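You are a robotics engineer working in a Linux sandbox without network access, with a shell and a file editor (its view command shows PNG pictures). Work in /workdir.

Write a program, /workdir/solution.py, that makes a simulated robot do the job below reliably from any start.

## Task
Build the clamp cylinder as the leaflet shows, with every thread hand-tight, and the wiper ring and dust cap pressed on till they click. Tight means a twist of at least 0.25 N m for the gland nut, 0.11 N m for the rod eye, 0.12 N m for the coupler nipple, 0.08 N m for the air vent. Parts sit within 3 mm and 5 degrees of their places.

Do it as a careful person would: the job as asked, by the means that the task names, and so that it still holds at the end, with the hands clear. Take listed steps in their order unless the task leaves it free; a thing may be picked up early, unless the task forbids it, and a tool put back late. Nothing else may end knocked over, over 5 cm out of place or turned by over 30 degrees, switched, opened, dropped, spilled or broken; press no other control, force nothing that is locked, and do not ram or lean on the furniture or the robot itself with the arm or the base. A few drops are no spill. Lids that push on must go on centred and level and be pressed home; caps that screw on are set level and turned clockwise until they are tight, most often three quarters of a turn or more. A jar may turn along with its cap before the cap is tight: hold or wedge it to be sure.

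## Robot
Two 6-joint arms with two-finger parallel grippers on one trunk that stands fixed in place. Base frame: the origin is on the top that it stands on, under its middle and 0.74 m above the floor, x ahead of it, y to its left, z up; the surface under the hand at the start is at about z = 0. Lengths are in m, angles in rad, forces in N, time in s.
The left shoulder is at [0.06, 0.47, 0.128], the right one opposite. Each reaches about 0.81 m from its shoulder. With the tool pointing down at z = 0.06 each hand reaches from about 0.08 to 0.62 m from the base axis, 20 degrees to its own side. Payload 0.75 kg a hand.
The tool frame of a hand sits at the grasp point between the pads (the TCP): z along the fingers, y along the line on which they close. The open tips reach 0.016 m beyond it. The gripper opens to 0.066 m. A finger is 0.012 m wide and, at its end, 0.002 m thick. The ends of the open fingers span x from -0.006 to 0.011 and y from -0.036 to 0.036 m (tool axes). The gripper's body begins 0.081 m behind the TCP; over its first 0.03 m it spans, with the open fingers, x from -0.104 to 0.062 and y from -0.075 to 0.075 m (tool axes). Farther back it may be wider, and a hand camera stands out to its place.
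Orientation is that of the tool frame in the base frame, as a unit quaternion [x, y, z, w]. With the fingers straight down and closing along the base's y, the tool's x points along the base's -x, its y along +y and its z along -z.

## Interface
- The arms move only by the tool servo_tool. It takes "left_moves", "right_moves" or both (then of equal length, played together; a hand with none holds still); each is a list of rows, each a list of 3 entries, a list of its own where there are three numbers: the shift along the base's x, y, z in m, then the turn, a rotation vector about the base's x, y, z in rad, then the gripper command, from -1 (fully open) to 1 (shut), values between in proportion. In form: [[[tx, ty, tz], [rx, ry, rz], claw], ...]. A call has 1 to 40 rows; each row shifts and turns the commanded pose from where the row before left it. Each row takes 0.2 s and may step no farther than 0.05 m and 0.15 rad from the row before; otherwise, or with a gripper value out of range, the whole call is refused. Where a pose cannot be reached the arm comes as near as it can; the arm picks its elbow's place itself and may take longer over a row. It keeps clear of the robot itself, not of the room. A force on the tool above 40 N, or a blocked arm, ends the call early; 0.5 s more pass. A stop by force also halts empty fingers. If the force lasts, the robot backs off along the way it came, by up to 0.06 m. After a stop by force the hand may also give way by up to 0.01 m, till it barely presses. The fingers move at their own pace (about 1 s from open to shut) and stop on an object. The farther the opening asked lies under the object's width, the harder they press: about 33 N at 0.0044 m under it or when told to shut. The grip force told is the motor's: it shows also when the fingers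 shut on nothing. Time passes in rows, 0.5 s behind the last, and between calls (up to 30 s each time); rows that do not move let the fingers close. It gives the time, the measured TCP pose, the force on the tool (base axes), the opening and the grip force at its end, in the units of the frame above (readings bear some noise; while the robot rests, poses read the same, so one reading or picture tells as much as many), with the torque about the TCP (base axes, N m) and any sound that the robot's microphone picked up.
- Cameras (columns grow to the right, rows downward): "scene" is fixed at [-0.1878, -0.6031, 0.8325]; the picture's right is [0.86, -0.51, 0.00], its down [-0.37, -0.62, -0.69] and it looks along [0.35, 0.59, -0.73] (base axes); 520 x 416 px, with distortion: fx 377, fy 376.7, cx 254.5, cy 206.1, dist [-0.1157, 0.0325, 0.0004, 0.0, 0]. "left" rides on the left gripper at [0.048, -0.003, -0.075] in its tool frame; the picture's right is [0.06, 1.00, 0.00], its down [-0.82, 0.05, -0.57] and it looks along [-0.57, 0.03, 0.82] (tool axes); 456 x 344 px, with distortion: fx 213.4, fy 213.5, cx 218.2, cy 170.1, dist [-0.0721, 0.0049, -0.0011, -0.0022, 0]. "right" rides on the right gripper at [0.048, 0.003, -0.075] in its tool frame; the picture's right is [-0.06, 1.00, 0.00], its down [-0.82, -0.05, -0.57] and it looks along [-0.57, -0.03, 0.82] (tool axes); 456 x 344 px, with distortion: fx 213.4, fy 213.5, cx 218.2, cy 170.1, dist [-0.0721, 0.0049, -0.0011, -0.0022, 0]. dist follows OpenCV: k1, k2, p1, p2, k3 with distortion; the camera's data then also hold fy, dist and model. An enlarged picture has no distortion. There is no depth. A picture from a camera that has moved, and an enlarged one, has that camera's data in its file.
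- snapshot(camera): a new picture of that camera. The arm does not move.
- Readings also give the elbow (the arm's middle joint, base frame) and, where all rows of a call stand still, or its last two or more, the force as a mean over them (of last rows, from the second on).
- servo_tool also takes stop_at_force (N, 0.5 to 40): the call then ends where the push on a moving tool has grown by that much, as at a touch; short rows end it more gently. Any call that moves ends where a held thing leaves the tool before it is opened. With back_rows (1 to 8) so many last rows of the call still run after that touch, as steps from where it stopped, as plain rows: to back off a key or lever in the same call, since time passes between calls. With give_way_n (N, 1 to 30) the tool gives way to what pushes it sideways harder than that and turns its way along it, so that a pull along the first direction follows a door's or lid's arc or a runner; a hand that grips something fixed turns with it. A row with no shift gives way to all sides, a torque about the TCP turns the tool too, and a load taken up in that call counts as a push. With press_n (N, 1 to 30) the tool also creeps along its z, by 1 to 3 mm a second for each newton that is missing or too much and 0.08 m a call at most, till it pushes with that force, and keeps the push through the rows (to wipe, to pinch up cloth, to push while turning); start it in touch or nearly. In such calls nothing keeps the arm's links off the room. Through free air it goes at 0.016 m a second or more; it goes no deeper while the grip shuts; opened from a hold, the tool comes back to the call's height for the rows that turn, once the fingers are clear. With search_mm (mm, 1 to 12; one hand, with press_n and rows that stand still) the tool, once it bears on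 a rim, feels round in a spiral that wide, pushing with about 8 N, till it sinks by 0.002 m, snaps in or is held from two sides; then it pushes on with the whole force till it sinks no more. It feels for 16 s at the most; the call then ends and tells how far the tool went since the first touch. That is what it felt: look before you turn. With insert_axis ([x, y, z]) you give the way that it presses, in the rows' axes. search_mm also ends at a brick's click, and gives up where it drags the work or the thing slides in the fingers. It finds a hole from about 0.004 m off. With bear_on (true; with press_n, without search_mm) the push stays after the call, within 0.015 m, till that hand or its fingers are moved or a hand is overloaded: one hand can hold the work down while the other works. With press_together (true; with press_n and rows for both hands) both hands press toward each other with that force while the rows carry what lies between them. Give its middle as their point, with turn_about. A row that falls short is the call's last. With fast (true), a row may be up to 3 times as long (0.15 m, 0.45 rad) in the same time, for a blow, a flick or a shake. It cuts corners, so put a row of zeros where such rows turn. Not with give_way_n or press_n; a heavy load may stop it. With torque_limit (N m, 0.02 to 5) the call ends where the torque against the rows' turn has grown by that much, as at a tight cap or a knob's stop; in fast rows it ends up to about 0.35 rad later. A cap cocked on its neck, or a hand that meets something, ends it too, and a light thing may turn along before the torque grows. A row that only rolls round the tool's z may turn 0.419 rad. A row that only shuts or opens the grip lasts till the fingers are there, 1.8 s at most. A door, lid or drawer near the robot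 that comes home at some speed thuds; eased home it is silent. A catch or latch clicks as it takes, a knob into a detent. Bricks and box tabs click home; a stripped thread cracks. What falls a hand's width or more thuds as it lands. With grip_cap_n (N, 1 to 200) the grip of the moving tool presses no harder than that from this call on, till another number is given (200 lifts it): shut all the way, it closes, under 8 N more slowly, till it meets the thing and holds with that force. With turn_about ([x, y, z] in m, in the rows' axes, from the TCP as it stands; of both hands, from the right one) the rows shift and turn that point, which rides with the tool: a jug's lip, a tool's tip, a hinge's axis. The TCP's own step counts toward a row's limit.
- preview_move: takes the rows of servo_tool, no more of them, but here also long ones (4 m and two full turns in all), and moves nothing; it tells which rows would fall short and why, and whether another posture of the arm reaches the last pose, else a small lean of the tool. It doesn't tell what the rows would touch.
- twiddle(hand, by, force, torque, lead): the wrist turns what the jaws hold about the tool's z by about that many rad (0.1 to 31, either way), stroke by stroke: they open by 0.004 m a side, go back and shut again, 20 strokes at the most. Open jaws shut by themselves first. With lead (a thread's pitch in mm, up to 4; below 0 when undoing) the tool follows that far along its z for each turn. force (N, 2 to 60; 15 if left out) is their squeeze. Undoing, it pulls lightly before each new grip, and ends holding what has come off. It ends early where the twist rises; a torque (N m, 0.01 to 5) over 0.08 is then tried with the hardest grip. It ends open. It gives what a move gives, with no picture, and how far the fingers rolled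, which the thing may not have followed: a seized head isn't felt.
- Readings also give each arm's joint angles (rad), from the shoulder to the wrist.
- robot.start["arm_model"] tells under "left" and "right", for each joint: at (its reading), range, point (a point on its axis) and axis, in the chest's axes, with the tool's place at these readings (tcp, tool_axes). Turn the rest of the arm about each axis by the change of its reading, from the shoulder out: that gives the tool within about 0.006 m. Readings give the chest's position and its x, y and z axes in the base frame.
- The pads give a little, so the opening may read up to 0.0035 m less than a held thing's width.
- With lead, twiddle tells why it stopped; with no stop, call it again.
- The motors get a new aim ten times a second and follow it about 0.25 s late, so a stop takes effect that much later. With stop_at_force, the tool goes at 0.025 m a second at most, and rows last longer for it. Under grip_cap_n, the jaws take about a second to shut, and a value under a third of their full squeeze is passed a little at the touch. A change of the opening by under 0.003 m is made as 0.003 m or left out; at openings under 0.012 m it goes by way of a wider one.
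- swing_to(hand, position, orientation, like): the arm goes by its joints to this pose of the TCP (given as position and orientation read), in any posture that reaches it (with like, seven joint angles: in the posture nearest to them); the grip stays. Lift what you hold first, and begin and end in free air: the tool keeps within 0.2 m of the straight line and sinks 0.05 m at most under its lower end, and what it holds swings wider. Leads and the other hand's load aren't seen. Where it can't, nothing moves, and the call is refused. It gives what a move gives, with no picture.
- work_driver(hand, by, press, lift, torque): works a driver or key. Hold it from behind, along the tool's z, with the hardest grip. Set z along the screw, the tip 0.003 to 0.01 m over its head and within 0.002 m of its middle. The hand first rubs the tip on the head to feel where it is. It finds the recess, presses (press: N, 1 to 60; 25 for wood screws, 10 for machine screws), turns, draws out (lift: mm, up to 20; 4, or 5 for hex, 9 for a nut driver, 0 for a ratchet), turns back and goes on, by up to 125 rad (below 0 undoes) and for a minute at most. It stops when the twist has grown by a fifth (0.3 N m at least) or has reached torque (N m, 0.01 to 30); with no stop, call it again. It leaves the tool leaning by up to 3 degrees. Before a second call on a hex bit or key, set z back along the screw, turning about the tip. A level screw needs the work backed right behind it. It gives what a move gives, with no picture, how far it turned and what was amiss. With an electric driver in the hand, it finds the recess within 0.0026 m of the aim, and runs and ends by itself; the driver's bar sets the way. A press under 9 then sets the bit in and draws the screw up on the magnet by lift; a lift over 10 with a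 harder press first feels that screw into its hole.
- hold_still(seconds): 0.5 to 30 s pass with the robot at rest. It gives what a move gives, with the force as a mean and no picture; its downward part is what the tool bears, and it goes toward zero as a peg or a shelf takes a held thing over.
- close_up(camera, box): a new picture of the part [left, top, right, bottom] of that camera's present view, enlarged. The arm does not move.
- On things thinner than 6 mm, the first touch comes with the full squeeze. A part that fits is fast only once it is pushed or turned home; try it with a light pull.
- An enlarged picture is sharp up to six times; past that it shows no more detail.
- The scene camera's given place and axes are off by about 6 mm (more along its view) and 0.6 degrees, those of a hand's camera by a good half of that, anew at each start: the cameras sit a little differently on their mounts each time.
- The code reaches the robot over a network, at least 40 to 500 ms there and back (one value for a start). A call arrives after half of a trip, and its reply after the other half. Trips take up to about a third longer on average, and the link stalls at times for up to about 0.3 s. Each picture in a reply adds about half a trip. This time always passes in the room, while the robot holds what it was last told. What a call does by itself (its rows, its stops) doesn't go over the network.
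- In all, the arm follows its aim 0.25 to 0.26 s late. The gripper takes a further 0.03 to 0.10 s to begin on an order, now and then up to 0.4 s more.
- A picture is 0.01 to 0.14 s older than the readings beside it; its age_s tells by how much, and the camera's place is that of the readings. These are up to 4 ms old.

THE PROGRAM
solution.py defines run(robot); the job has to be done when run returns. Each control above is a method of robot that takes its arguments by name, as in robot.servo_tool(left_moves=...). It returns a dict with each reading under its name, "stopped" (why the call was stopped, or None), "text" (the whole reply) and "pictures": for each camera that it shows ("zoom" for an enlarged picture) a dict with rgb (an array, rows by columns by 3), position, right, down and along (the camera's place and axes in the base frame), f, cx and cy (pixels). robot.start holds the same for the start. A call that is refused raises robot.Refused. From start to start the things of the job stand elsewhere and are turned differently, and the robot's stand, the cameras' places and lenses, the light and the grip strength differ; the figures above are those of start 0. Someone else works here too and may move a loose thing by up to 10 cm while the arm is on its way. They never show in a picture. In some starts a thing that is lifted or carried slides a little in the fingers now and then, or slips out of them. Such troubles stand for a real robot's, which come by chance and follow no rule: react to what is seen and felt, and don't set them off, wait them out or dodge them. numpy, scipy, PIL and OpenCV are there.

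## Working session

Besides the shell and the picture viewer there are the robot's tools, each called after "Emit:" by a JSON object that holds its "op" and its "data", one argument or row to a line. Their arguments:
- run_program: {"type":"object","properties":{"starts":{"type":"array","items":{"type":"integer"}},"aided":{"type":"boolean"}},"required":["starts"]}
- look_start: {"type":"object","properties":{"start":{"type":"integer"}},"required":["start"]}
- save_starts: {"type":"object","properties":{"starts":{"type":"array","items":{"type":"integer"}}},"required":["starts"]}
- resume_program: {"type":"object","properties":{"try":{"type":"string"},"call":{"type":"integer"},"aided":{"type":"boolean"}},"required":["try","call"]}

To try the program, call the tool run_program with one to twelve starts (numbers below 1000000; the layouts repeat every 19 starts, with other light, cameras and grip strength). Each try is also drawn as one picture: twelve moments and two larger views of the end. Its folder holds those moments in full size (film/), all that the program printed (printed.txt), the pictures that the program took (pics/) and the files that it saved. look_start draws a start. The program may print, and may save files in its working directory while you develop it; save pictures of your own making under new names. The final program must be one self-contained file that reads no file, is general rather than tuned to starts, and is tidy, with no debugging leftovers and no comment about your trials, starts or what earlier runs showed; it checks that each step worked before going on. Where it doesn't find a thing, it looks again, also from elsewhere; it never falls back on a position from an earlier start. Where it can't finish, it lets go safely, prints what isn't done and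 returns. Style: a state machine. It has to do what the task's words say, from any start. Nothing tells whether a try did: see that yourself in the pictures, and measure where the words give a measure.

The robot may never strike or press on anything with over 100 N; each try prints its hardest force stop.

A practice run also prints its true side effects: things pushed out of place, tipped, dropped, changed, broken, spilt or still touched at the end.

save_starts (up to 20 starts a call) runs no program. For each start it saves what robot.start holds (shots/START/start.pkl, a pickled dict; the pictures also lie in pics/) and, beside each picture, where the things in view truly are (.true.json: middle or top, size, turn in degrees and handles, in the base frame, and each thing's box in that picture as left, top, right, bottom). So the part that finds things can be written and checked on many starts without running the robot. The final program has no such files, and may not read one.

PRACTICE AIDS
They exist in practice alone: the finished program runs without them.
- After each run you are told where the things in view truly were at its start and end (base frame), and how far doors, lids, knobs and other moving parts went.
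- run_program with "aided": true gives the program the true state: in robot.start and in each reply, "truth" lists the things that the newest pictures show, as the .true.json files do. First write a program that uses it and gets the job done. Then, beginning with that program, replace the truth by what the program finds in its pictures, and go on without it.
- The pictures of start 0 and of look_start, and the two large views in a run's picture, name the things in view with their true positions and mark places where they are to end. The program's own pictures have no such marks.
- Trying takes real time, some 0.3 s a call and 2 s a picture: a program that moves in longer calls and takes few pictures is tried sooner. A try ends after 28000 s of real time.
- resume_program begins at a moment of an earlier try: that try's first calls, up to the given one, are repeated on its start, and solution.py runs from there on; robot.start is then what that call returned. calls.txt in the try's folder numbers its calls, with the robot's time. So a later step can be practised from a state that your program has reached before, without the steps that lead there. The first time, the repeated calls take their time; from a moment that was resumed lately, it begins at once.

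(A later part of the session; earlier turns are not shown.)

```bash
cd /workdir; ls; wc -l src/*.py; cat src/80_job.py
```

```text
build.py
dev
mont.py
pics
runs
shots
solution.py
src
start0
   97 src/10_maths.py
  155 src/20_solids.py
   78 src/30_shapes.py
  297 src/40_arm.py
  192 src/50_view.py
   63 src/55_calib.py
  158 src/60_things.py
  318 src/65_world.py
  208 src/70_plan.py
  305 src/80_job.py
 1871 total
# ---------------------------------------------------------------- the job

class Job:
    """The state machine.  A state is a method that returns the next state."""

    PATIENCE = 16       # grasps and troubles with one part before giving up

    def __init__(self, robot):
        self.world = World(robot)
        self.planner = Planner(self.world)
        self.todo = list(self.world.parts)
        self.arm, self.grasp, self.yaw = self.world.arms[0], None, 0.0
        self.mounts = False     # whether the present grasp is meant to mount the part
        self.fast = False       # whether the part has clicked or become tight
        self.levels = []        # the part's height each time the hand took it in its place
        self.efforts = 0

    def run(self, state=None):
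        state = state or self.survey
        while state and self.efforts < self.PATIENCE + 4:
            try:
                state = state()
            except Trouble as trouble:
                print(f"{state.__name__}: {trouble}")
                self.efforts += 1
                state = self.recover
        print("Not done: " + ", ".join(map(str, self.todo)) if self.todo else "The cylinder is built.")

    @property
    def part(self):
        return self.todo[0]

    @property
    def height(self):
        """How high the foot of the part is above the table."""
        return self.part.pose[2, 3]

    @property
    def skew(self):
        """How far the rod eye has to turn clockwise to lie along the body; 0 for other parts."""
        angle = heading((inverse(self.world.base.pose) @ self.part.pose)[:3, 0])
        return (angle + 0.05) % PI - 0.05 if self.part.flats == 2 else 0

    # states

    def survey(self):
        self.world.survey()
        for thing in self.world.lost():
            if thing.pose is None:
                self.world.find(thing)
        return self.choose

    def choose(self):
        """Finds the next part and plans how to take it."""
        if not self.todo or self.efforts >= self.PATIENCE:
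            return self.stop
        self.efforts += 1
        self.locate(self.world.base)
        self.locate(self.part)
        self.grasp, self.mounts = self.planner.plan(self.part)
        self.arm = self.grasp.arm
        return self.pick

    def pick(self):
        world, arm, part, grasp = self.world, self.arm, self.part, self.grasp
        self.planner.failed.append(grasp.tool)
        arm.aim_gap(grasp.gap)
        world.reach(arm, raised(grasp.tool, grasp.rise))
        self.look_at(part)
        moved = difference(part.pose, grasp.pose)
        if norm(moved[:3]) > 8 * MM or abs(moved[5]) > 0.2:
            self.planner.failed.pop()
            return self.choose
        self.grasp = Grasp(arm, part, part.pose, grasp.yaw + moved[5], grasp.lean, grasp.turn)
        self.grip(self.grasp)
        self.moved(arm.lift(40 * MM))
        self.look_at_load()
        self.planner.failed.pop()
        return self.insert if self.mounts else self.set_down

    def set_down(self):
        """Puts the part on the table for another grasp, turned if need be."""
        world, planner, arm, part = self.world, self.planner, self.arm, self.part
        _, cell, yaw = planner.stopover(self.grasp, part.local, planner.fitters(part))
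        if cell is None:
            raise Trouble(f"no room to set the {part} down")
        world.reach(arm, raised(planner.laying(self.grasp, part.local, cell, yaw), 25 * MM))
        self.look_at_load()
        goal = planner.laying(self.grasp, part.local, cell, yaw)
        self.descend(goal, (12 * MM, 5 * MM))
        arm.settle(raised(goal, 4 * MM), aside=3 * MM)
        for _ in range(5):
            before = arm.tool
            if before[2, 3] < goal[2, 3] - 0.5 * MM:
                break
            self.moved(arm.line(raised(before, -2 * MM)))
            if arm.tool[2, 3] > before[2, 3] - 0.5 * MM and before[2, 3] < goal[2, 3] + 1.5 * MM:
                break
        part.put_at(part.levelled(part.pose))
        planner.carries += not self.grasp.turn
        arm.set_gap(self.grasp.width + 16 * MM)
        self.moved(arm.lift(Grasp(arm, part, part.pose, yaw, self.grasp.lean - self.grasp.turn).rise))
        self.look_at(part)
        return self.choose

    def insert(self):
        """Brings the part over its place and lowers it past the rims on its way."""
        world, arm, part = self.world, self.arm, self.part
        self.locate(world.base)
        ease, self.yaw = self.planner.mounting(arm, part, part.local)
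        if ease == -np.inf:
            return self.set_down
        world.reach(arm, self.aim(part.rims[0] + 12 * MM))
        self.look_at_load()
        self.look_at(world.base)
        for rim in part.rims:
            if self.height > rim + 2 * MM:
                self.lower(rim + 4 * MM)
                arm.settle(self.aim(rim + 4 * MM), ahead=part.local[2, 3])
            if not self.lower(max(rim - 5 * MM, part.entry)) and self.height > rim - 1.5 * MM:
                arm.press(10, search_mm=4)
                arm.relax()
                if self.height > rim - 1.5 * MM:
                    raise Trouble(f"the {part} catches on its way")
        self.lower(part.entry)
        self.fast, self.levels = False, []
        wobbles = norm(carry(part.local, [0 * Z, Z * part.waist])[:, :2], axis=1).max() > 2.5 * MM
        return self.let_go if part.torque and wobbles else self.fasten

    def fasten(self):
        self.levels.append(self.height)
        if self.part.torque:
            return self.align if self.fast else self.screw
        return self.press if self.part.push or len(self.levels) > 1 else self.let_go

    def press(self):
        """Pushes the part home, harder and harder until it clicks."""
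        arm, link = self.arm, self.world.link
        link.heard = ""
        for force in range(10, max(self.part.push, 10) + 5 * len(self.levels), 5):
            arm.press(min(force, 30))
            self.fast |= "snap" in link.heard or "click" in link.heard
            if self.fast:
                break
        arm.relax()
        return self.let_go

    def screw(self):
        """One stroke of the hand: brisk while the seat is far, slow near it, and at last by feel.

        It presses where the thread has yet to catch, and where the rod would turn along.
        """
        arm, part = self.arm, self.part
        end = arm.q[5] + self.planner.free_roll(arm, arm.q, 1) - 0.1
        near = arm.q[5] + (self.height - part.seat - 0.8 * MM) / part.pitch * 2 * PI
        pressed = part.push or self.height > self.levels[0] - part.pitch
        while arm.q[5] < end - 0.1 and not self.fast:
            brisk = arm.q[5] < near - 0.3
            angle = (min(near, end) if brisk else end) - arm.q[5]
            options = {"press_n": max(3, part.push / (2 if brisk else 1))} if pressed else {}
            sink = 0 if pressed else angle / 2 / PI * part.pitch
            stop = arm.roll(angle, 0.14 if brisk else 0.06, sink, torque_limit=0.08 + part.torque / 2, **options)
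            if stop and "torque" not in stop:
                raise Trouble(stop)
            self.fast = bool(stop) and self.tighten(options)
        if pressed:
            arm.relax()
        return self.align if self.fast else self.let_go

    def align(self):
        """Turns the eye, and the rod with it, on until it lies along the body."""
        angle = min(self.skew, self.planner.free_roll(self.arm, self.arm.q, 1))
        if angle > 0.02:
            self.moved(self.arm.roll(angle, 0.1))
        return self.let_go

    def let_go(self):
        arm, part, base = self.arm, self.part, self.world.base
        part.put_on(base, inverse(base.pose) @ part.pose)
        base.put_at(base.pose)      # a new spot, since it may have slid
        arm.set_gap(part.width + (16 if part.flats else 8) * MM)
        self.moved(arm.lift(25 * MM))
        return self.check

    def check(self):
        """Looks whether the part is home.  If it may not be, the hand first turns back for a new grip."""
        arm, part = self.arm, self.part
        if part.torque and (not self.fast or self.skew > 0.05):
            step = 2 * PI / (part.flats or 60)
            askew = (heading(part.pose[:3, 0]) - heading(-arm.tool[:3, 0])) % step
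            self.moved(arm.roll(-askew - (self.planner.free_roll(arm, arm.q, -1) - askew) // step * step, 0.4))
        if not self.world.measure_mounted(arm, part):
            if not part.sinks:
                part.lose()
                raise Trouble(f"the {part} is not in its place")
            part.local = frame(Z * part.seat)
        if self.height > part.seat + 2.5 * MM:
            self.fast = False
        elif self.skew < 0.05 and (self.fast or not (part.torque or part.clicks)):
            self.todo.pop(0)
            self.efforts = self.planner.carries = 0
            return self.choose
        self.efforts += 0.5 if part.torque else 2
        return self.regrip if self.efforts < self.PATIENCE else self.stop

    def regrip(self):
        """Takes the part anew where it sits."""
        arm, part = self.arm, self.part
        step, yaw = 2 * PI / (part.flats or 60), heading(-arm.tool[:3, 0])
        yaw += (heading(part.pose[:3, 0]) - yaw + step / 2) % step - step / 2
        self.grip(Grasp(arm, part, frame(part.pose[:3, 3], rot(Z * yaw)), yaw))
        return self.fasten

    def recover(self):
        """Frees the hand after a trouble and sees what has become of the part."""
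        world, arm = self.world, self.arm
        part = world.load(arm)
        if part and world.base.pose is not None:
            x, y, z = carry(inverse(world.base.pose), part.pose[:3, 3]) - part.port
            if np.hypot(x, y) < 5 * MM and z < (part.rims[0] if arm.gap < 5 * MM else part.entry + 2 * MM):
                return self.let_go
            if np.hypot(x, y) < 15 * MM and arm.gap > 5 * MM:
                self.moved(arm.lift(max(part.rims[0] - z, 0) + 5 * MM))
        if part and arm.gap > 5 * MM:
            self.moved(arm.lift(15 * MM))
            return self.insert if self.mounts and self.efforts % 4 and self.efforts < self.PATIENCE \
                else self.set_down
        if part:
            part.lose()
        arm.set_gap(arm.gap + 16 * MM * (arm.claw > 0))
        self.moved(arm.lift(30 * MM))
        return self.check if self.todo and self.part.parent is world.base else self.choose

    def stop(self):
        """Takes the hands clear."""
        self.world.park(self.arm)

    # what the states share

    def moved(self, stop):
        if stop:
            raise Trouble(stop)

    def locate(self, thing):
        if thing.pose is None and not self.world.find(thing):
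            self.efforts += 3
            raise Trouble(f"the {thing} is nowhere to be seen")

    def look_at(self, thing):
        if not self.world.measure(self.arm, thing):
            thing.lose()
            raise Trouble(f"the {thing} is not where it was")

    def look_at_load(self):
        if self.arm.gap < 5 * MM:
            raise Trouble(f"the {self.part} is not in the fingers")
        if not self.world.measure_held(self.arm, self.part):
            self.mounts = False

    def descend(self, goal, heights):
        """Lowers the hand in stages to some heights above a pose."""
        for height in heights:
            self.moved(self.arm.line(raised(goal, height)))
            if self.arm.tool[2, 3] > goal[2, 3] + height + 8 * MM:
                raise Trouble("something is in the hand's way")

    def grip(self, grasp):
        arm, part = self.arm, self.part
        above = arm.tool[2, 3] - grasp.tool[2, 3]
        self.descend(grasp.tool, [height for height in (14 * MM, 5 * MM) if height < above])
        aside = 1.2 * MM if part.torque and stands(part.pose) or part.parent else 2 * MM
        if not arm.settle(grasp.tool, aside, 1.2 * MM if grasp.tool[2, 3] < 22 * MM else aside):
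            raise Trouble(f"the hand cannot get at the {part}")
        arm.set_gap(0, grip_cap_n=part.squeeze)
        if abs(arm.gap - grasp.width + 1.5 * MM) > 5 * MM:
            raise Trouble(f"the fingers did not close on the {part}")
        local = inverse(arm.tool) @ part.pose
        part.put_on(arm, frame(-Y * carry(local, Z * part.waist)[1]) @ local)

    def aim(self, height):
        return self.planner.over_port(self.part, self.part.local, self.yaw, height)

    def lower(self, height):
        """Lowers the held part in short stages; tells whether it got that far."""
        stalls = 0
        while self.height > height + 1.2 * MM and stalls < 2:
            before = self.height
            way = min(before - height, 14 * MM)
            self.moved(self.arm.line(self.aim(before - way), 4 * MM))
            stalls = stalls + 1 if before - self.height < 0.3 * way else 0
        return stalls < 2

    def tighten(self, options):
        """Turns on in small steps; tells whether the twist rose to well over what is asked."""
        arm, enough = self.arm, 0.14 + 1.7 * self.part.torque
        for _ in range(12):
            twist = arm.twist
            self.moved(arm.roll(0.02, 0.1, **options))
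            if min(twist + 0.08, arm.twist) > enough:
                return True
        return False


def run(robot):
    Job(robot).run()
```

```bash
cd /workdir; cat src/40_arm.py
```

```text
# ---------------------------------------------------------------- the arms

OPEN = 66 * MM
TIP = 16 * MM                   # how far the finger tips reach beyond the tool's origin
FAST, SLOW = 35 * MM, 8 * MM    # ways per row


class Trouble(Exception):
    """A step did not work; the state machine decides what follows."""


class Arm:
    """One arm: its kinematics, its calibration and its moves.

    Joint vectors are in the motors' terms, mirrored for the left arm so that
    both arms are alike.  Poses are the true ones as far as calibrated.
    """

    JOINTS = [0, 1, 3, 4, 5, 6]
    AXES = np.array([Z, Y, Y, Z, Y, Z])
    DEAD_BAND = np.array([3.2, 5.5, 5, 0.5, 0.5, 2]) * 1e-3

    def __init__(self, link, side):
        self.link, self.side = link, side
        start = link.last
        model = start["arm_model"][side]
        points = np.array(model["point"])[self.JOINTS] + start["chest position"]
        axes = np.array(model["axis"])[self.JOINTS]
        angles = np.array(model["at"])[self.JOINTS]
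        self.signs = np.where(self.AXES[:, 2] > 0, np.sign(axes[0, 2]), 1)
        self.limits = np.sort(np.array(model["range"])[self.JOINTS].T * self.signs, axis=0)
        self.shoulder = points[1]
        turns = self.turns(angles * self.signs)
        tool = frame(np.add(model["tcp"], start["chest position"]), turns[5])
        self.upper = turns[1].T @ (points[2] - points[1]) * [1, 0, 1]
        self.fore = norm(points[4] - points[2])
        self.flange = frame(Z * norm(tool[:3, 3] - points[4]))
        self.offsets = np.zeros(6)
        self.lens = start["pictures"][side]
        self.given_mount = inverse(tool) @ camera_pose(self.lens)
        self.mount = self.given_mount
        self.slack = np.zeros(6)
        self.claw = -1.0
        self.table_colour = np.array([0.43, -0.18])

    # kinematics

    def turns(self, q):
        return list(itertools.accumulate(map(rot, self.AXES * q[:, None]), np.matmul))

    def chain(self, q):
        """The tool's pose, and a point and the axis of each joint."""
        turns = self.turns(q)
        elbow = self.shoulder + turns[1] @ self.upper
        wrist = elbow + turns[2][:, 2] * self.fore
        points = np.array([self.shoulder] * 2 + [elbow] + [wrist] * 3)
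        axes = np.einsum("ijk,ik->ij", turns, self.AXES)
        return frame(wrist, turns[5]) @ self.flange, points, axes

    def tool_at(self, q):
        return self.chain(q + self.offsets)[0]

    def solve(self, pose, spare=0.06):
        """The joints for a pose, elbow up and wrist bent down, or None."""
        wrist = pose @ inverse(self.flange)
        arm = wrist[:3, 3] - self.shoulder
        upper, span = norm(self.upper), norm(arm)
        bend = (span ** 2 - upper ** 2 - self.fore ** 2) / (2 * upper * self.fore)
        if abs(bend) > 0.985:
            return None
        bend, crook = np.arccos(bend), np.arctan2(self.upper[0], self.upper[2])
        lean = np.arccos(arm[2] / span) - np.arcsin(self.fore * np.sin(bend) / span)
        q = np.array([heading(arm), lean - crook, bend + crook, 0, 0, 0])
        rest = rot(Y * -(q[1] + q[2])) @ rot(Z * -q[0]) @ wrist[:3, :3]
        q[3:] = heading(rest[:2, 2]), np.arccos(rest[2, 2]), np.arctan2(rest[2, 1], -rest[2, 0])
        q = wrap(q - self.offsets)
        inside = (q > self.limits[0] + spare) & (q < self.limits[1] - spare)
        return q if inside.all() and q[4] > 0.25 else None

    def aloft(self, waist, radius, yaw=0.0, tilt=0.0):
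        """A posture with the fingers above all that stands on the table."""
        place = self.shoulder * [1, 1, 0] + [radius * np.cos(waist), radius * np.sin(waist), 0.31]
        return self.solve(frame(place, pointing(waist + yaw, tilt)), 0.15)

    def rising(self, q, height, radius):
        """Postures that lift the hand straight up, leaning it or drawing it in if need be."""
        path, pose = [q], self.tool_at(q)
        while len(path) < 40:
            inward = (self.shoulder - pose[:3, 3]) * [1, 1, 0]
            lift = min(15 * MM, height - pose[2, 3])
            if lift < MM and norm(inward) < radius:
                break
            up, draw = np.r_[Z * lift, 0, 0, 0], np.r_[unit(inward) * 15 * MM, 0, 0, 0]
            lean = np.r_[0, 0, 0, np.cross(Z, unit(inward)) * 0.06]
            for step in ([up, up + lean, up + draw] if lift >= MM else []) + [draw]:
                q = self.solve(nudged(pose, step), 0.03)
                if q is not None and abs(q - path[-1]).max() < 0.5 \
                        and self.bend(q) > min(0.35, self.bend(path[-1]) - 0.001):
                    break
            else:
                break
            pose = nudged(pose, step)
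            path.append(q)
        return path

    def room(self, q, points, obstacles):
        """How much room the links and some points that ride with the tool have, up to 3 cm."""
        tool, joints, _ = self.chain(q + self.offsets)
        crook = self.shoulder + self.turns(q)[1] @ (self.upper * [0.33, 0, 1])
        links = clearance(np.vstack([crook, np.linspace(joints[2], joints[3], 8)]), obstacles, 0.07)
        # The robot will not take the middle of its hand nearer to the arm's foot than this.
        middle = carry(self.chain(q)[0], points[abs(points[:, 0]) < 36 * MM])
        guarded = clearance(middle, [(KEEP_OUT, frame(self.shoulder * [1, 1, 0]))])
        return min(clearance(carry(tool, points), obstacles), links - 0.04, guarded)

    def bend(self, q):
        """How far the elbow is from straight."""
        return q[2] + self.offsets[2] - np.arctan2(self.upper[0], self.upper[2])

    def strain(self, q):
        """How awkward a posture is: about 0 at ease and 1 near the arm's limits."""
        return (2 * max(0, 0.8 - self.bend(q)) + 2 * max(0, 0.7 - q[4]) + 2 * max(0, q[4] - 1.85)
                + 0.15 * abs(q[3]) + 0.08 * abs(q[5]))

    # readings

    def read(self, name):
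        return self.link.last[f"{self.side}_{name}"]

    @property
    def q(self):
        """The joint readings, refined by the finer position reading."""
        q = np.array(self.read("joint angles"))[self.JOINTS] * self.signs
        tool, points, axes = self.chain(q)
        jacobian = np.cross(axes, tool[:3, 3] - points).T
        miss = self.read("position") - tool[:3, 3]
        return q + jacobian.T @ np.linalg.solve(jacobian @ jacobian.T + 0.03 * np.eye(3), miss)

    def q_of(self, picture):
        """The joints at which a picture of the hand's camera was taken."""
        q, goal = self.q, camera_pose(picture) @ inverse(self.given_mount)
        for _ in range(2):
            tool, points, axes = self.chain(q)
            jacobian = np.c_[np.cross(axes, tool[:3, 3] - points), axes].T
            q = q + np.linalg.lstsq(jacobian, difference(goal, tool), rcond=1e-3)[0]
        return q

    @property
    def tool(self):
        return self.tool_at(self.q)

    pose = tool

    @property
    def gap(self):
        return self.read("finger_gap")

    @property
    def twist(self):
        """The torque with which the hand turns a thing clockwise."""
        return self.read("ft_torque")[2]

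    def bodies(self, q):
        """The hand and both links as bodies."""
        tool, points, _ = self.chain(q + self.offsets)
        found = [(PALM, tool)] + [(shape, tool @ pose) for shape, pose in fingers(self.gap)]
        for a, b in (points[1:3], points[2:4]):
            found.append((LINK, frame(a, aligning(Z, b - a))))
        return found

    # moves

    def send(self, rows, **options):
        """Plays rows of shift and turn; tells why the arm stopped, if it did."""
        for first in range(0, len(rows), 40):
            moves = [[list(row[:3]), list(row[3:]), self.claw] for row in rows[first:first + 40]]
            reply = self.link.call("servo_tool", **{f"{self.side}_moves": moves}, **options)
            if reply["stopped"]:
                self.slack = np.zeros(6)
                return reply["stopped"]
        return None

    def command(self, q):
        """The commanded pose that holds the soft joints at q against weight and friction."""
        tool, points, axes = self.chain(q)
        hand, ahead = carry(tool, -0.11 * Z), np.cross(axes[1], Z)
        sag = np.zeros(6)
        sag[1] = (0.030 * (hand - points[1]) + 0.043 * (points[2] - points[1])) @ ahead
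        sag[2] = 0.032 * (hand - points[2]) @ ahead
        return self.chain(q - sag + self.slack * self.DEAD_BAND)[0]

    def follow(self, path, **options):
        """Goes through joint vectors."""
        poses = [self.command(path[0])]
        for before, q in zip(path, path[1:]):
            self.slack = np.where(abs(q - before) > 3e-4, np.sign(q - before), self.slack)
            poses.append(self.command(q))
        stop = self.send([difference(b, a) for a, b in zip(poses, poses[1:])], **options)
        if not stop:
            crept = np.clip(self.slack - (self.q - path[-1]) / self.DEAD_BAND, -1, 1)
            self.slack = np.where(np.ptp(path, axis=0) < 3e-3, crept, self.slack)
        return stop

    def paced(self, corners, pace):
        """A joint path through the corners, in rows that ease in and out."""
        fine = np.vstack([np.linspace(a, b, 1 + int(20 * abs(b - a).max()), endpoint=False)
                          for a, b in zip(corners, corners[1:])] + [corners[-1]])
        poses = [self.chain(q)[0] for q in fine]
        steps = np.array([difference(b, a) for a, b in zip(poses, poses[1:])])
        rows = np.max([norm(steps[:, :3], axis=1) / pace, norm(steps[:, 3:], axis=1) / 0.12,
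                       abs(np.diff(fine, axis=0)).max(1) / 0.15], axis=0)
        done = np.r_[0, np.cumsum(rows + 1e-9)]
        count = int(done[-1]) + 1 + 2 * (done[-1] > 1)
        speed = np.minimum(1, np.minimum(np.arange(count) + 1, count - np.arange(count)) / 2)
        marks = np.r_[0, np.cumsum(speed)] / speed.sum() * done[-1]
        return np.array([np.interp(marks, done, column) for column in fine.T]).T

    def line(self, goal, pace=SLOW, **options):
        """Moves the tool straight to a pose."""
        start = self.tool
        step = difference(goal, start)
        count = int(max(norm(step[:3]) / pace, norm(step[3:]) / 0.1)) + 1
        path = [self.solve(nudged(start, step * (k + 1) / count), 0) for k in range(count)]
        if any(q is None for q in path):
            raise Trouble(f"out of the {self.side} arm's reach")
        return self.follow([self.q] + path, **options)

    def correct(self, goal):
        """One short step to a pose, which leaves alone the joints that are nearly right."""
        q, aim = self.q, self.solve(goal, 0)
        if aim is None:
            raise Trouble(f"out of the {self.side} arm's reach")
        return self.follow(self.paced([q, np.where(abs(aim - q) < 7e-4, q, aim)], 20 * MM))

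    def settle(self, goal, aside=0.7 * MM, height=2 * MM, ahead=0.02):
        """Corrects the tool until a point ahead of it is near its goal; tells if it came close."""
        lead, pushed = frame(Z * ahead), np.zeros(3)
        for _ in range(8):
            miss = difference(goal @ lead, self.tool @ lead)
            if norm(miss[:2]) < aside and abs(miss[2]) < height and norm(miss[3:]) < 0.02:
                return True
            pushed += miss[:3]
            if norm(pushed) > 20 * MM:
                break
            self.correct(goal)
        return norm(difference(goal @ lead, self.tool @ lead)[:3]) < aside + 2.5 * MM

    def lift(self, height):
        q = self.q
        path = self.rising(q, self.tool[2, 3] + height, 1)
        return self.follow(self.paced(path + path[-1:], SLOW))

    def roll(self, angle, step, sink=0.0, **options):
        """Turns the hand about its axis, clockwise from above, while it sinks."""
        q = self.q
        end = self.solve(raised(self.tool, -sink), -1) if sink else None
        end = np.r_[(q if end is None else end)[:5], q[5] + angle]
        return self.follow(np.linspace(q, end, 2 + int(abs(angle) / step)), **options)

    def press(self, force, **options):
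        return self.send(np.zeros((6, 6)), press_n=force, **options)

    def relax(self):
        """Takes the push off the tool, which stays where it is."""
        self.send([np.r_[Z * MM, 0, 0, 0]] * 8, stop_at_force=1)

    def aim_gap(self, gap):
        """Sets the opening that the fingers take on during the next move."""
        self.claw = float(np.clip(1 - 2 * gap / OPEN, -1, 1))

    def set_gap(self, gap, **options):
        """Moves the fingers.  That shakes the joints, so no pull is left on them first."""
        q = self.q
        pulling, self.slack = self.command(q), np.zeros(6)
        self.aim_gap(gap)
        return self.send([difference(self.command(q), pulling), np.zeros(6)], **options)


class Link:
    """The robot, with its latest readings."""

    def __init__(self, robot):
        self.robot, self.last, self.heard = robot, dict(robot.start), ""

    def call(self, control, **arguments):
        try:
            reply = getattr(self.robot, control)(**arguments)
        except self.robot.Refused as refusal:
            raise Trouble(f"refused: {refusal}") from None
        self.last.update(reply)
        self.heard += str(reply.get("heard") or "")
        return reply


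def camera_pose(picture):
    axes = np.transpose([picture["right"], picture["down"], picture["along"]])
    return frame(picture["position"], Rotation.from_matrix(axes).as_matrix())
```

```bash
cd /workdir; cat src/60_things.py src/65_world.py
```

```text
# ---------------------------------------------------------------- things and their recognition

class Thing:
    """A thing of the job.  It is at a spot, on a parent (thing or arm), or lost.

    It can rest on the table at each of its tilts, in degrees and the likeliest first.
    """

    def __init__(self, name, tint, tilts=(0,), turned=False):
        self.name, self.tint, self.shape = name, tint, SHAPES[name]
        self.points = skin(self.shape, 4 * MM)
        low, high = self.points.min(0), self.points.max(0)
        self.centre, self.size = (low + high) / 2, high - low
        self.tilts, self.turned = np.radians(tilts), turned
        self.spot = self.parent = self.local = None
        self.last_seen = None

    def __str__(self):
        return self.name

    @property
    def pose(self):
        if self.parent is not None:
            return None if self.parent.pose is None else self.parent.pose @ self.local
        return self.spot.pose if self.spot else None

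    @property
    def middle(self):
        return carry(self.pose, self.centre)

    @property
    def body(self):
        return self.shape, self.pose

    def put_at(self, pose):
        self.spot, self.parent = Spot(pose), None

    def put_on(self, parent, local):
        self.spot, self.parent, self.local = None, parent, local

    def lose(self):
        self.last_seen = self.middle
        self.spot = self.parent = None

    def resting(self, middle, yaw, tilt):
        """Its pose on the table with its middle over a point."""
        rotation = rot(Z * yaw) @ rot(X * tilt)
        position = middle - rotation @ self.centre
        position[2] = -(self.points @ rotation[2]).min() if tilt else 0
        return frame(position, rotation)

    def ways_to_rest(self, middle, tilts):
        for tilt in tilts:
            alike = self.turned and abs(np.sin(tilt)) < 0.1
            for yaw in [0] if alike else np.arange(20) * PI / 10:
                yield self.resting(middle, yaw, tilt)

    def levelled(self, pose):
        """The resting pose nearest to a measured one."""
        tilt = self.tilts[np.argmin(abs(self.tilts - angle_between(pose[:3, 2], Z)))]
        yaw = heading(pose[:3, 2]) + PI / 2 if abs(np.sin(tilt)) > 0.1 else heading(pose[:3, 0])
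        return self.resting(carry(pose, self.centre), yaw, tilt)


class Part(Thing):
    """A thing to be mounted, with heights in mm.

    The pads hold it at its waist, and the finger tips reach deeper by depth.
    Its foot goes down over the port, past the rims, to where it enters; from
    there it falls, is pushed, or is screwed to its seat.
    """

    def __init__(self, name, tint, tilts, waist, depth, width, rims, entry, seat, port=(0, 0),
                 flats=0, squeeze=200, push=0, clicks=False, torque=0, pitch=0):
        super().__init__(name, tint, tilts, turned=not flats)
        self.waist, self.depth, self.width = waist * MM, depth * MM, width * MM
        self.rims, self.entry, self.seat = np.array(rims) * MM, entry * MM, seat * MM
        self.port = np.r_[port[:2], 0] * MM
        self.flats, self.squeeze = flats, squeeze
        self.push, self.clicks, self.torque, self.pitch = push, clicks, torque, pitch * MM
        self.sinks = not (push or torque) and entry - seat > 20


def parts_in_order():
    return [
        Part("air vent", "brass", (90, 0, 180), 14, 2.5, 17, [88], 84, 80.4, VENT_PORT,
             flats=6, torque=0.08, pitch=0.8),
        Part("coupler nipple", "grey", (90, 0, 180), 15.5, 3, 22, [54], 48, 43.8, NIPPLE_PORT,
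             flats=6, torque=0.12, pitch=1.3),
        Part("dust cap", "red", (0, 180, 90), 12, 5, 23, [84], 70, 65, NIPPLE_PORT, push=30, clicks=True),
        Part("piston rod", "grey", (0, 95), 96, 6, 18, [112], 25, 24.5),
        Part("stop tube", "grey", (0, 90), 15, 6, 26, [183.5, 166], 104, 44.5),
        Part("return spring", "green", (0, 90), 26, 6, 35.4, [183.5, 112], 95, 44.5, squeeze=15),
        Part("guide bush", "brass", (0, 180, 77), 18, 5, 46, [183.5, 166, 112], 103, 98),
        Part("rod seal", "blue", (0, 90), 4, 2, 30, [183.5, 166], 122, 120, push=10),
        Part("gland nut", "grey", (0, 180, 90), 14, 6, 58, [183.5, 137, 120, 112], 105.5, 99.4,
             torque=0.25, pitch=1.5),
        Part("wiper ring", "grey", (0, 180, 90), 6, 2.5, 35, [183.5, 159], 135, 131.5, push=30, clicks=True),
        Part("rod eye", "grey", (97, 0), 35, 9, 14, [183.5], 174, 167, flats=2, push=24, torque=0.11, pitch=1.25)]


def square(half, steps):
    return grid(*[np.linspace(-half, half, 2 * steps + 1)] * 2)


def match(view, thing, guesses, reach, spread, others):
    """The best fit of a thing near any of the guesses, which may be reach pixels off.

    Its quality runs up to 1 and joins the evidence of colour and edges.
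    """
    def slide(pose, half, steps, edges):
        shifts = square(half, steps)
        merit = view.filling(thing.tint, (thing.shape, pose), others, shifts)
        if edges:
            _, pixels, normals = view.outline(thing.shape, pose, others)
            if len(pixels):
                merit = merit + view.agreement(pixels, normals, shifts, round(half / steps))
        middle = carry(pose, thing.centre)
        moved = view.on_level(view.project(middle) + shifts[merit.argmax()], middle[2])
        return merit.max(), frame(moved - middle) @ pose

    found = sorted((slide(pose, reach, 8, False) for pose in guesses), key=lambda f: -f[0])
    best = None
    for merit, pose in found[:4]:
        if merit < max(0.15, found[0][0] - 0.2):
            break
        scale = view.pixel_size(carry(pose, thing.centre))
        pose = slide(pose, max(reach / 5, 3 * MM / scale), 6, True)[1]
        fit = Fit(view, thing.shape, pose, spread, others, reach=max(2 * MM, thing.size.max() / 25))
        filling = view.filling(thing.tint, (thing.shape, fit.pose), others, np.zeros((1, 2)))[0]
        fit.quality = np.sqrt(max(filling, 0) * max(fit.score, 0))
        if best is None or fit.quality > best.quality:
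            best = fit
    return best


def best_fit(view, shape, guesses, spread, others, axes=np.eye(3)):
    """The best fit from any of the guesses, which come with the likeliest first."""
    best = None
    for count, guess in enumerate(guesses):
        fit = Fit(view, shape, guess, spread, others, axes, 3 * MM)
        if best is None or fit.score > best.score + 0.03:
            best = fit
        if best.score > 0.65 - 0.015 * count:
            break
    return best


def blobs(mask):
    """The pixels of each patch of a mask, the largest first."""
    count, labels = cv2.connectedComponents(mask.astype(np.uint8))
    sizes = np.bincount(labels.ravel())
    return [np.argwhere(labels == i)[:, ::-1]
            for i in sorted(range(1, count), key=lambda i: -sizes[i]) if sizes[i] > 20]


def grown(mask, pixels):
    return cv2.dilate(mask.astype(np.uint8), np.ones((2 * pixels + 1,) * 2, np.uint8)) > 0
# ---------------------------------------------------------------- the table and all on it

class World:
    """Knows where things are, looks for them, and moves the arms among them."""

    def __init__(self, robot):
        self.link = Link(robot)
        self.arms = [Arm(self.link, side) for side in ("left", "right")]
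        self.base, self.parts = Thing("cylinder body", "grey"), parts_in_order()
        self.things = [self.base, Thing("fitting holder", "wood")] + self.parts
        self.fixed = [(TRUNK, np.eye(4))] + [
            (ARM_FOOT, frame(arm.shoulder * [1, 1, 0])) for arm in self.arms]
        self.leaflet = None
        self.sightings, self.working = [], None

    def bodies(self, without=()):
        """All that is known to stand about, the arms and what they hold left out."""
        found = self.fixed + ([] if self.leaflet is None else [(SHAPES["leaflet"], self.leaflet)])
        return found + [thing.body for thing in self.things if thing.pose is not None
                        and thing not in without and thing.parent not in self.arms]

    def near(self, view, thing, place):
        """The bodies that may hide a thing at some place from a view."""
        load = self.load(view.arm)
        found = [load.body] if load not in (None, thing) else []
        sight = np.linspace(place, view.pose[:3, 3], 15)
        for body in self.bodies([thing]):
            if clearance(sight, [body], 1.0) < thing.size.max() / 2 + 15 * MM:
                found.append(body)
        return found

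    def lost(self):
        return [thing for thing in self.things if thing.spot is thing.parent is None]

    # looking

    def snapshot(self, arm):
        return View(self.link.call("snapshot", camera=arm.side)["pictures"][arm.side], arm)

    def close_up(self, arm, points, margin):
        """An enlarged view of some points and a margin around them."""
        lens = arm.lens
        seen = carry(inverse(arm.tool @ arm.mount), points)
        slopes = seen[:, :2] / np.maximum(seen[:, 2:], 0.02)
        slopes = slopes * (1 + lens["dist"][0] * np.minimum((slopes ** 2).sum(1, keepdims=True), 2))
        pixels = slopes * lens["f"] + [lens["cx"], lens["cy"]]
        size = np.array(np.shape(lens["rgb"])[1::-1])
        span = np.ptp(pixels, axis=0) + 2 * margin * lens["f"] / max(seen[:, 2].mean(), 0.02)
        half = size / 2 * np.clip((span / size).max(), 1 / 6, 0.95)
        middle = np.clip((pixels.min(0) + pixels.max(0)) / 2, half, size - half)
        corners = [int(round(value)) for value in np.r_[middle - half, middle + half]]
        return View(self.link.call("close_up", camera=arm.side, box=corners)["pictures"]["zoom"], arm)

    def spread(self, arm):
        """How far a resting thing may seem to be from level and from the table."""
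        count = len({tuple(s.q) for s in self.sightings if s.arm is arm})
        height, tilt = (1 * MM, 0.01) if count > 4 else (8 * MM, 0.05)
        return [5 * MM, 5 * MM, height, tilt, tilt, 0.15]

    def note(self, thing, fit):
        """Takes in a fit of a thing on the table."""
        pose = thing.levelled(fit.pose)
        doubt = 4 * MM + 5 * self.spread(fit.view.arm)[2]
        if thing.spot is None or norm(pose[:3, 3] - thing.pose[:3, 3]) > doubt \
                or norm(difference(pose, thing.pose)[3:]) > 0.3:
            thing.put_at(pose)
        if fit.score > 0.3:
            self.sightings.append(Sighting(fit, thing.spot))

    def inspect(self, arm):
        """Takes a picture, follows the known things in it and looks for the lost ones."""
        view = self.snapshot(arm)
        table = cv2.morphologyEx((view.tint("table") > 0.7).astype(np.uint8), cv2.MORPH_OPEN,
                                 np.ones((7, 7), np.uint8))
        if not table.any():
            return view
        todo = cv2.fillConvexPoly(0 * table, cv2.convexHull(cv2.findNonZero(table)), 1) > 0
        held = [thing.body for thing in self.things if thing.parent is arm]
        robot = view.fingers() + held + self.fixed + arm.bodies(view.q)[3:]
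        todo &= ~grown(view.cover(robot), 5)
        noted = []
        for tint in TINTS:
            queue = blobs(todo & (view.tint(tint) > 0.5))
            while queue:
                pixels = queue.pop(0)
                mask = np.zeros_like(todo)
                mask[pixels[:, 1], pixels[:, 0]] = True
                if table[grown(mask, 7) & ~grown(mask, 3)].mean() < 0.3 \
                        or np.percentile(view.tint(tint)[mask], 80) < 0.9:
                    continue
                thing, fit = self.identify(view, tint, pixels, noted)
                if thing:
                    noted.append(thing)
                    self.note(thing, fit)
                    todo &= ~grown(view.cover([(thing.shape, fit.pose)]), 2)
                    queue += blobs(mask & todo)
        calibrate(self.arms, self.sightings, 5)
        return view

    def identify(self, view, tint, pixels, noted):
        """Which thing a patch of some tint shows, and its fit."""
        centre, reach = pixels.mean(0), np.ptp(pixels, axis=0).max() / 3 + 3
        spread, likely = self.spread(view.arm), []
        place = view.on_level(centre, 0.02)
        if unit(view.pose[:3, 3] - place)[2] < 0.6:
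            return None, None
        for thing in self.things:
            if thing.tint == tint and thing not in noted and thing.parent is None:
                pose = thing.resting(view.on_level(centre, thing.centre[2]), 0, thing.tilts[0])
                if 0.3 < len(pixels) / max(view.cover([(thing.shape, pose)]).sum(), 1) < 3:
                    likely.append(thing)
        for thing in likely:
            if thing.spot:
                shift = view.on_level(centre, thing.middle[2]) - thing.middle
                if norm(shift) < 5 * spread[2] + thing.size.max() / 2:
                    fit = match(view, thing, [frame(shift) @ thing.pose], reach, spread,
                                self.near(view, thing, thing.middle))
                    if fit and fit.quality > 0.4:
                        return thing, fit
        if all(thing.spot for thing in likely):
            return None, None
        close = self.close_up(view.arm, view.on_level(pixels, 0.02), 15 * MM)
        best = None, None
        for thing in likely:
            tilts = thing.tilts[:1] if thing.last_seen is None else thing.tilts
            guesses = []
            for pose in thing.ways_to_rest(place, tilts):
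                middle = carry(pose, thing.centre)
                guesses.append(frame(view.on_level(centre, middle[2]) - middle) @ pose)
            fit = match(close, thing, guesses, reach * close.f / view.f, spread,
                        self.near(close, thing, place))
            if fit and fit.quality > (best[1].quality if best[1] else 0.5):
                best = thing, fit
        return best

    def measure(self, arm, thing):
        """Takes a close look at a thing on the table; tells whether it is still there."""
        view = self.close_up(arm, carry(thing.pose, thing.points), 8 * MM)
        fit = match(view, thing, [thing.pose], 6 * MM / view.pixel_size(thing.middle),
                    self.spread(arm), self.near(view, thing, thing.middle))
        if fit is None or fit.quality < 0.4:
            return False
        self.note(thing, fit)
        calibrate(self.arms, self.sightings)
        return True

    def measure_held(self, arm, part):
        """Finds how a part sits in the fingers, where it may have slid; tells whether it shows."""
        view = self.close_up(arm, carry(part.pose, part.points), 10 * MM)
        slides = sorted(grid((0, 4, -4), (0, 4, 8, -4), (0, 0.3, -0.3)), key=lambda s: norm(s * [1, 1, 25]))
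        guesses = [view.tool @ frame([x * MM, 0, TIP + z * MM], rot(Y * turn)) @ frame(-Z * TIP) @ part.local
                   for x, z, turn in slides]
        fit = best_fit(view, part.shape, guesses, [2 * MM, MM, 2 * MM, 0.03, 0.1, 0.1],
                       self.near(view, part, part.middle), view.tool[:3, :3])
        if fit.score > 0.25:
            part.local = inverse(view.tool) @ fit.pose
        return fit.score > 0.25

    def measure_mounted(self, arm, part):
        """Finds how high a part sits on its way to its seat; tells whether it shows."""
        self.measure(arm, self.base)
        height, yaw = part.local[2, 3], heading(part.local[:3, 0])
        heights = [height] + list(np.arange(part.seat, max(height, part.entry) + 5 * MM, 4 * MM))
        yaws = yaw + np.arange(0, 2 * PI / part.flats - 0.1, 0.26) if part.flats else [yaw]
        guesses = [self.base.pose @ frame(part.port + Z * height, rot(Z * yaw))
                   for yaw in yaws for height in heights]
        view = self.close_up(arm, np.vstack([carry(pose, part.points) for pose in guesses]), 8 * MM)
        fit = best_fit(view, part.shape, guesses, [MM, MM, 3 * MM, 0.02, 0.02, 0.2],
                       self.near(view, part, part.middle))
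        if fit.score > 0.3:
            part.local = inverse(self.base.pose) @ fit.pose
        return fit.score > 0.3

    def locate_leaflet(self, views):
        """Finds the leaflet as the patch of its size where no view shows the table."""
        xs, ys = np.arange(-0.1, 0.9, 4 * MM), np.arange(-0.75, 0.75, 4 * MM)
        cells = grid(xs, ys, [0.0])
        bare, shown = np.zeros(len(cells)), np.zeros(len(cells), bool)
        for view in views:
            pixels = view.project(cells)
            inside = view.contains(pixels) & (unit(view.pose[:3, 3] - cells)[:, 2] > 0.4)
            u, v = pixels[inside].round().astype(int).T
            bare[inside] += view.tint("table")[v, u] > 0.7
            shown[inside] |= ~grown(view.cover(view.fingers()), 5)[v, u]
        bare = np.minimum(bare / 2, 1).reshape(len(xs), -1).astype(np.float32)
        offsets, best = square(0.26, 65), (-np.inf, None)
        for yaw in np.radians(np.arange(-130, -49, 2)):
            x, y = (offsets @ rot(Z * yaw)[:2, :2]).T
            foot = (abs(x) < 0.21) & (abs(y) < 0.096)
            rim = (abs(x) < 0.24) & (abs(y + 0.05) < 0.076) & ~foot
            kernel = (rim / rim.sum() - 4 * foot / foot.sum()).reshape(131, 131)
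            merit = cv2.filter2D(bare, -1, kernel.astype(np.float32), borderType=cv2.BORDER_CONSTANT)
            if merit.max() > best[0]:
                best = merit.max(), frame(cells[merit.argmax()], rot(Z * yaw))
        self.leaflet = best[1]
        return best[0]

    def survey(self):
        """Looks over the whole table with both hands, which also calibrates them."""
        for arm in self.arms:
            arm.follow(arm.paced([arm.q, arm.aloft(arm.q[0], 0.28), arm.aloft(0, 0.25)], FAST))
        cells, views = self.table_cells(), []
        for arm in self.arms:
            wanted = np.where(cells[:, 1] * np.sign(arm.shoulder[1]) > -0.1, 1, 0.15)
            tour = list(itertools.islice(self.outlooks(arm, cells, wanted), 9))
            while tour:
                self.go(arm, tour.pop(np.argmin([abs(q - arm.q).max() for q in tour])))
                views.append(self.inspect(arm))
        calibrate(self.arms, self.sightings, 5)
        self.locate_leaflet(views)

    def find(self, thing):
        """Looks for a lost thing, first around where it was last seen, then everywhere."""
        cells = self.table_cells()
        last = np.zeros(3) if thing.last_seen is None else thing.last_seen
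        nearby = np.exp(-(norm((cells - last)[:, :2], axis=1) / 0.15) ** 2)
        for wanted, count in ((nearby, 3), (np.ones(len(cells)), 9)):
            for arm in sorted(self.arms, key=lambda arm: norm(arm.shoulder - last)):
                for q in itertools.islice(self.outlooks(arm, cells, wanted), count):
                    self.go(arm, q)
                    self.inspect(arm)
                    if thing.pose is not None:
                        return True
        return False

    def table_cells(self):
        cells = grid(np.arange(-0.06, 0.54, 0.03), np.arange(-0.57, 0.58, 0.03), [0.005])
        return cells[~hidden(cells, Z, [(shape, pose) for shape, pose in self.fixed[1:]])]

    def outlooks(self, arm, cells, wanted):
        """High postures, each chosen to show much of what the earlier ones did not."""
        view = View(arm.lens, arm)
        free, options, chosen = ~grown(view.cover(view.fingers()), 15), [], []
        screens, inward = self.bodies(), -np.sign(arm.shoulder[1])
        for waist, radius, yaw, tilt in grid(np.radians(np.arange(-15, 80, 15)), (0.2, 0.28, 0.36, 0.44),
                                             np.radians(np.arange(-150, 151, 30)), (-0.35, 0, 0.3)):
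            view.q = arm.aloft(waist * inward, radius, yaw, tilt)
            if view.q is None or arm.room(view.q, PALM_SKIN, [WALLS]) < 0.02 \
                    or clearance(carry(view.tool, PALM_SKIN), self.fixed, 0.06) < 0.05:
                continue
            pixels, eye = view.project(cells), view.pose[:3, 3]
            shown = view.contains(pixels, 25) & (unit(eye - cells)[:, 2] > 0.75)
            shown[shown] = free[tuple(pixels[shown, ::-1].astype(int).T)]
            options.append((view.q, eye, shown))
        while options:
            q = chosen[-1] if chosen else arm.q
            merits = [(wanted[shown] ** 2).sum() / (1 + 0.1 * abs(option - q).max())
                      * (1 + 0.4 * min([1.5] + [abs(option - old)[3:].max() for old in chosen]))
                      for option, _, shown in options]
            q, eye, shown = options.pop(np.argmax(merits))
            shown[shown] = ~hidden(cells[shown], eye, screens)
            wanted = np.where(shown, 0.4 * wanted, wanted)
            chosen.append(q)
            yield q

    # moving

    def load(self, arm):
        return next((thing for thing in self.things if thing.parent is arm), None)

    def obstacles(self, arm, without=()):
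        others = [body for other in self.arms if other is not arm for body in other.bodies(other.q)]
        return self.bodies(without) + others + [WALLS]

    def room(self, arm, q, obstacles):
        """How much room the arm and its load have at a posture, up to 3 cm."""
        points, load = hand_skin(arm.gap), self.load(arm)
        if load:
            points = np.vstack([points, carry(load.local, load.points)])
        floor = max([0] + [thing.size.max() for thing in self.lost()])
        if self.leaflet is None or self.base.pose is None:
            floor = 0.265
        return min(arm.room(q, points, obstacles), carry(arm.tool_at(q), points)[:, 2].min() - floor)

    def route(self, arm, goal):
        """Joint vectors that lead to a goal by the shortest way with room to spare."""
        obstacles, start = self.obstacles(arm), arm.q
        ends = min(self.room(arm, q, obstacles) for q in (start, goal))
        best = np.inf, None
        for height, radius in ((0, 1), (0.09, 1), (0.14, 1), (0.19, 1), (0.24, 1), (0.31, 1),
                               (0.31, 0.36), (0.33, 0.26)):
            up, down = (arm.rising(q, height, radius) for q in (start, goal))
            count = 3 + int(abs(down[-1] - up[-1]) @ [25, 25, 25, 10, 10, 6])
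            across = list(np.linspace(up[-1], down[-1], count))
            path = up + across[1:-1] + down[::-1]
            cost = abs(np.diff(path, axis=0) * [2, 2, 2, 1, 1, 0.3]).max(1).sum()
            if cost >= best[0]:
                continue
            tight = min(self.room(arm, q, obstacles) for q in across)
            least = min([tight] + [self.room(arm, q, obstacles) for q in up + down])
            cost += 150 * (0.03 - tight) + 1000 * max(0, min(8 * MM, ends) - least)
            if least > min(2 * MM, ends - 1.5 * MM) and cost < best[0]:
                best = cost, path
        if best[1] is None:
            raise Trouble("no free way for the arm")
        return best[1]

    def go(self, arm, goal):
        """Moves through free air to a posture, once the other arm is out of the way."""
        if self.working not in (None, arm):
            self.park(self.working)
        self.working = arm
        for _ in range(3):
            stop = arm.follow(arm.paced(self.route(arm, goal), FAST))
            if stop:
                raise Trouble(stop)
            if norm(difference(arm.tool, arm.tool_at(goal)) * [1, 1, 1, .2, .2, .2]) < 0.025:
                return
        raise Trouble(f"the {arm.side} arm did not get there")

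    def reach(self, arm, pose):
        q = arm.solve(pose, 0.03)
        if q is None:
            raise Trouble(f"out of the {arm.side} arm's reach")
        self.go(arm, q)

    def park(self, arm):
        self.go(arm, arm.aloft(0, 0.25))
```

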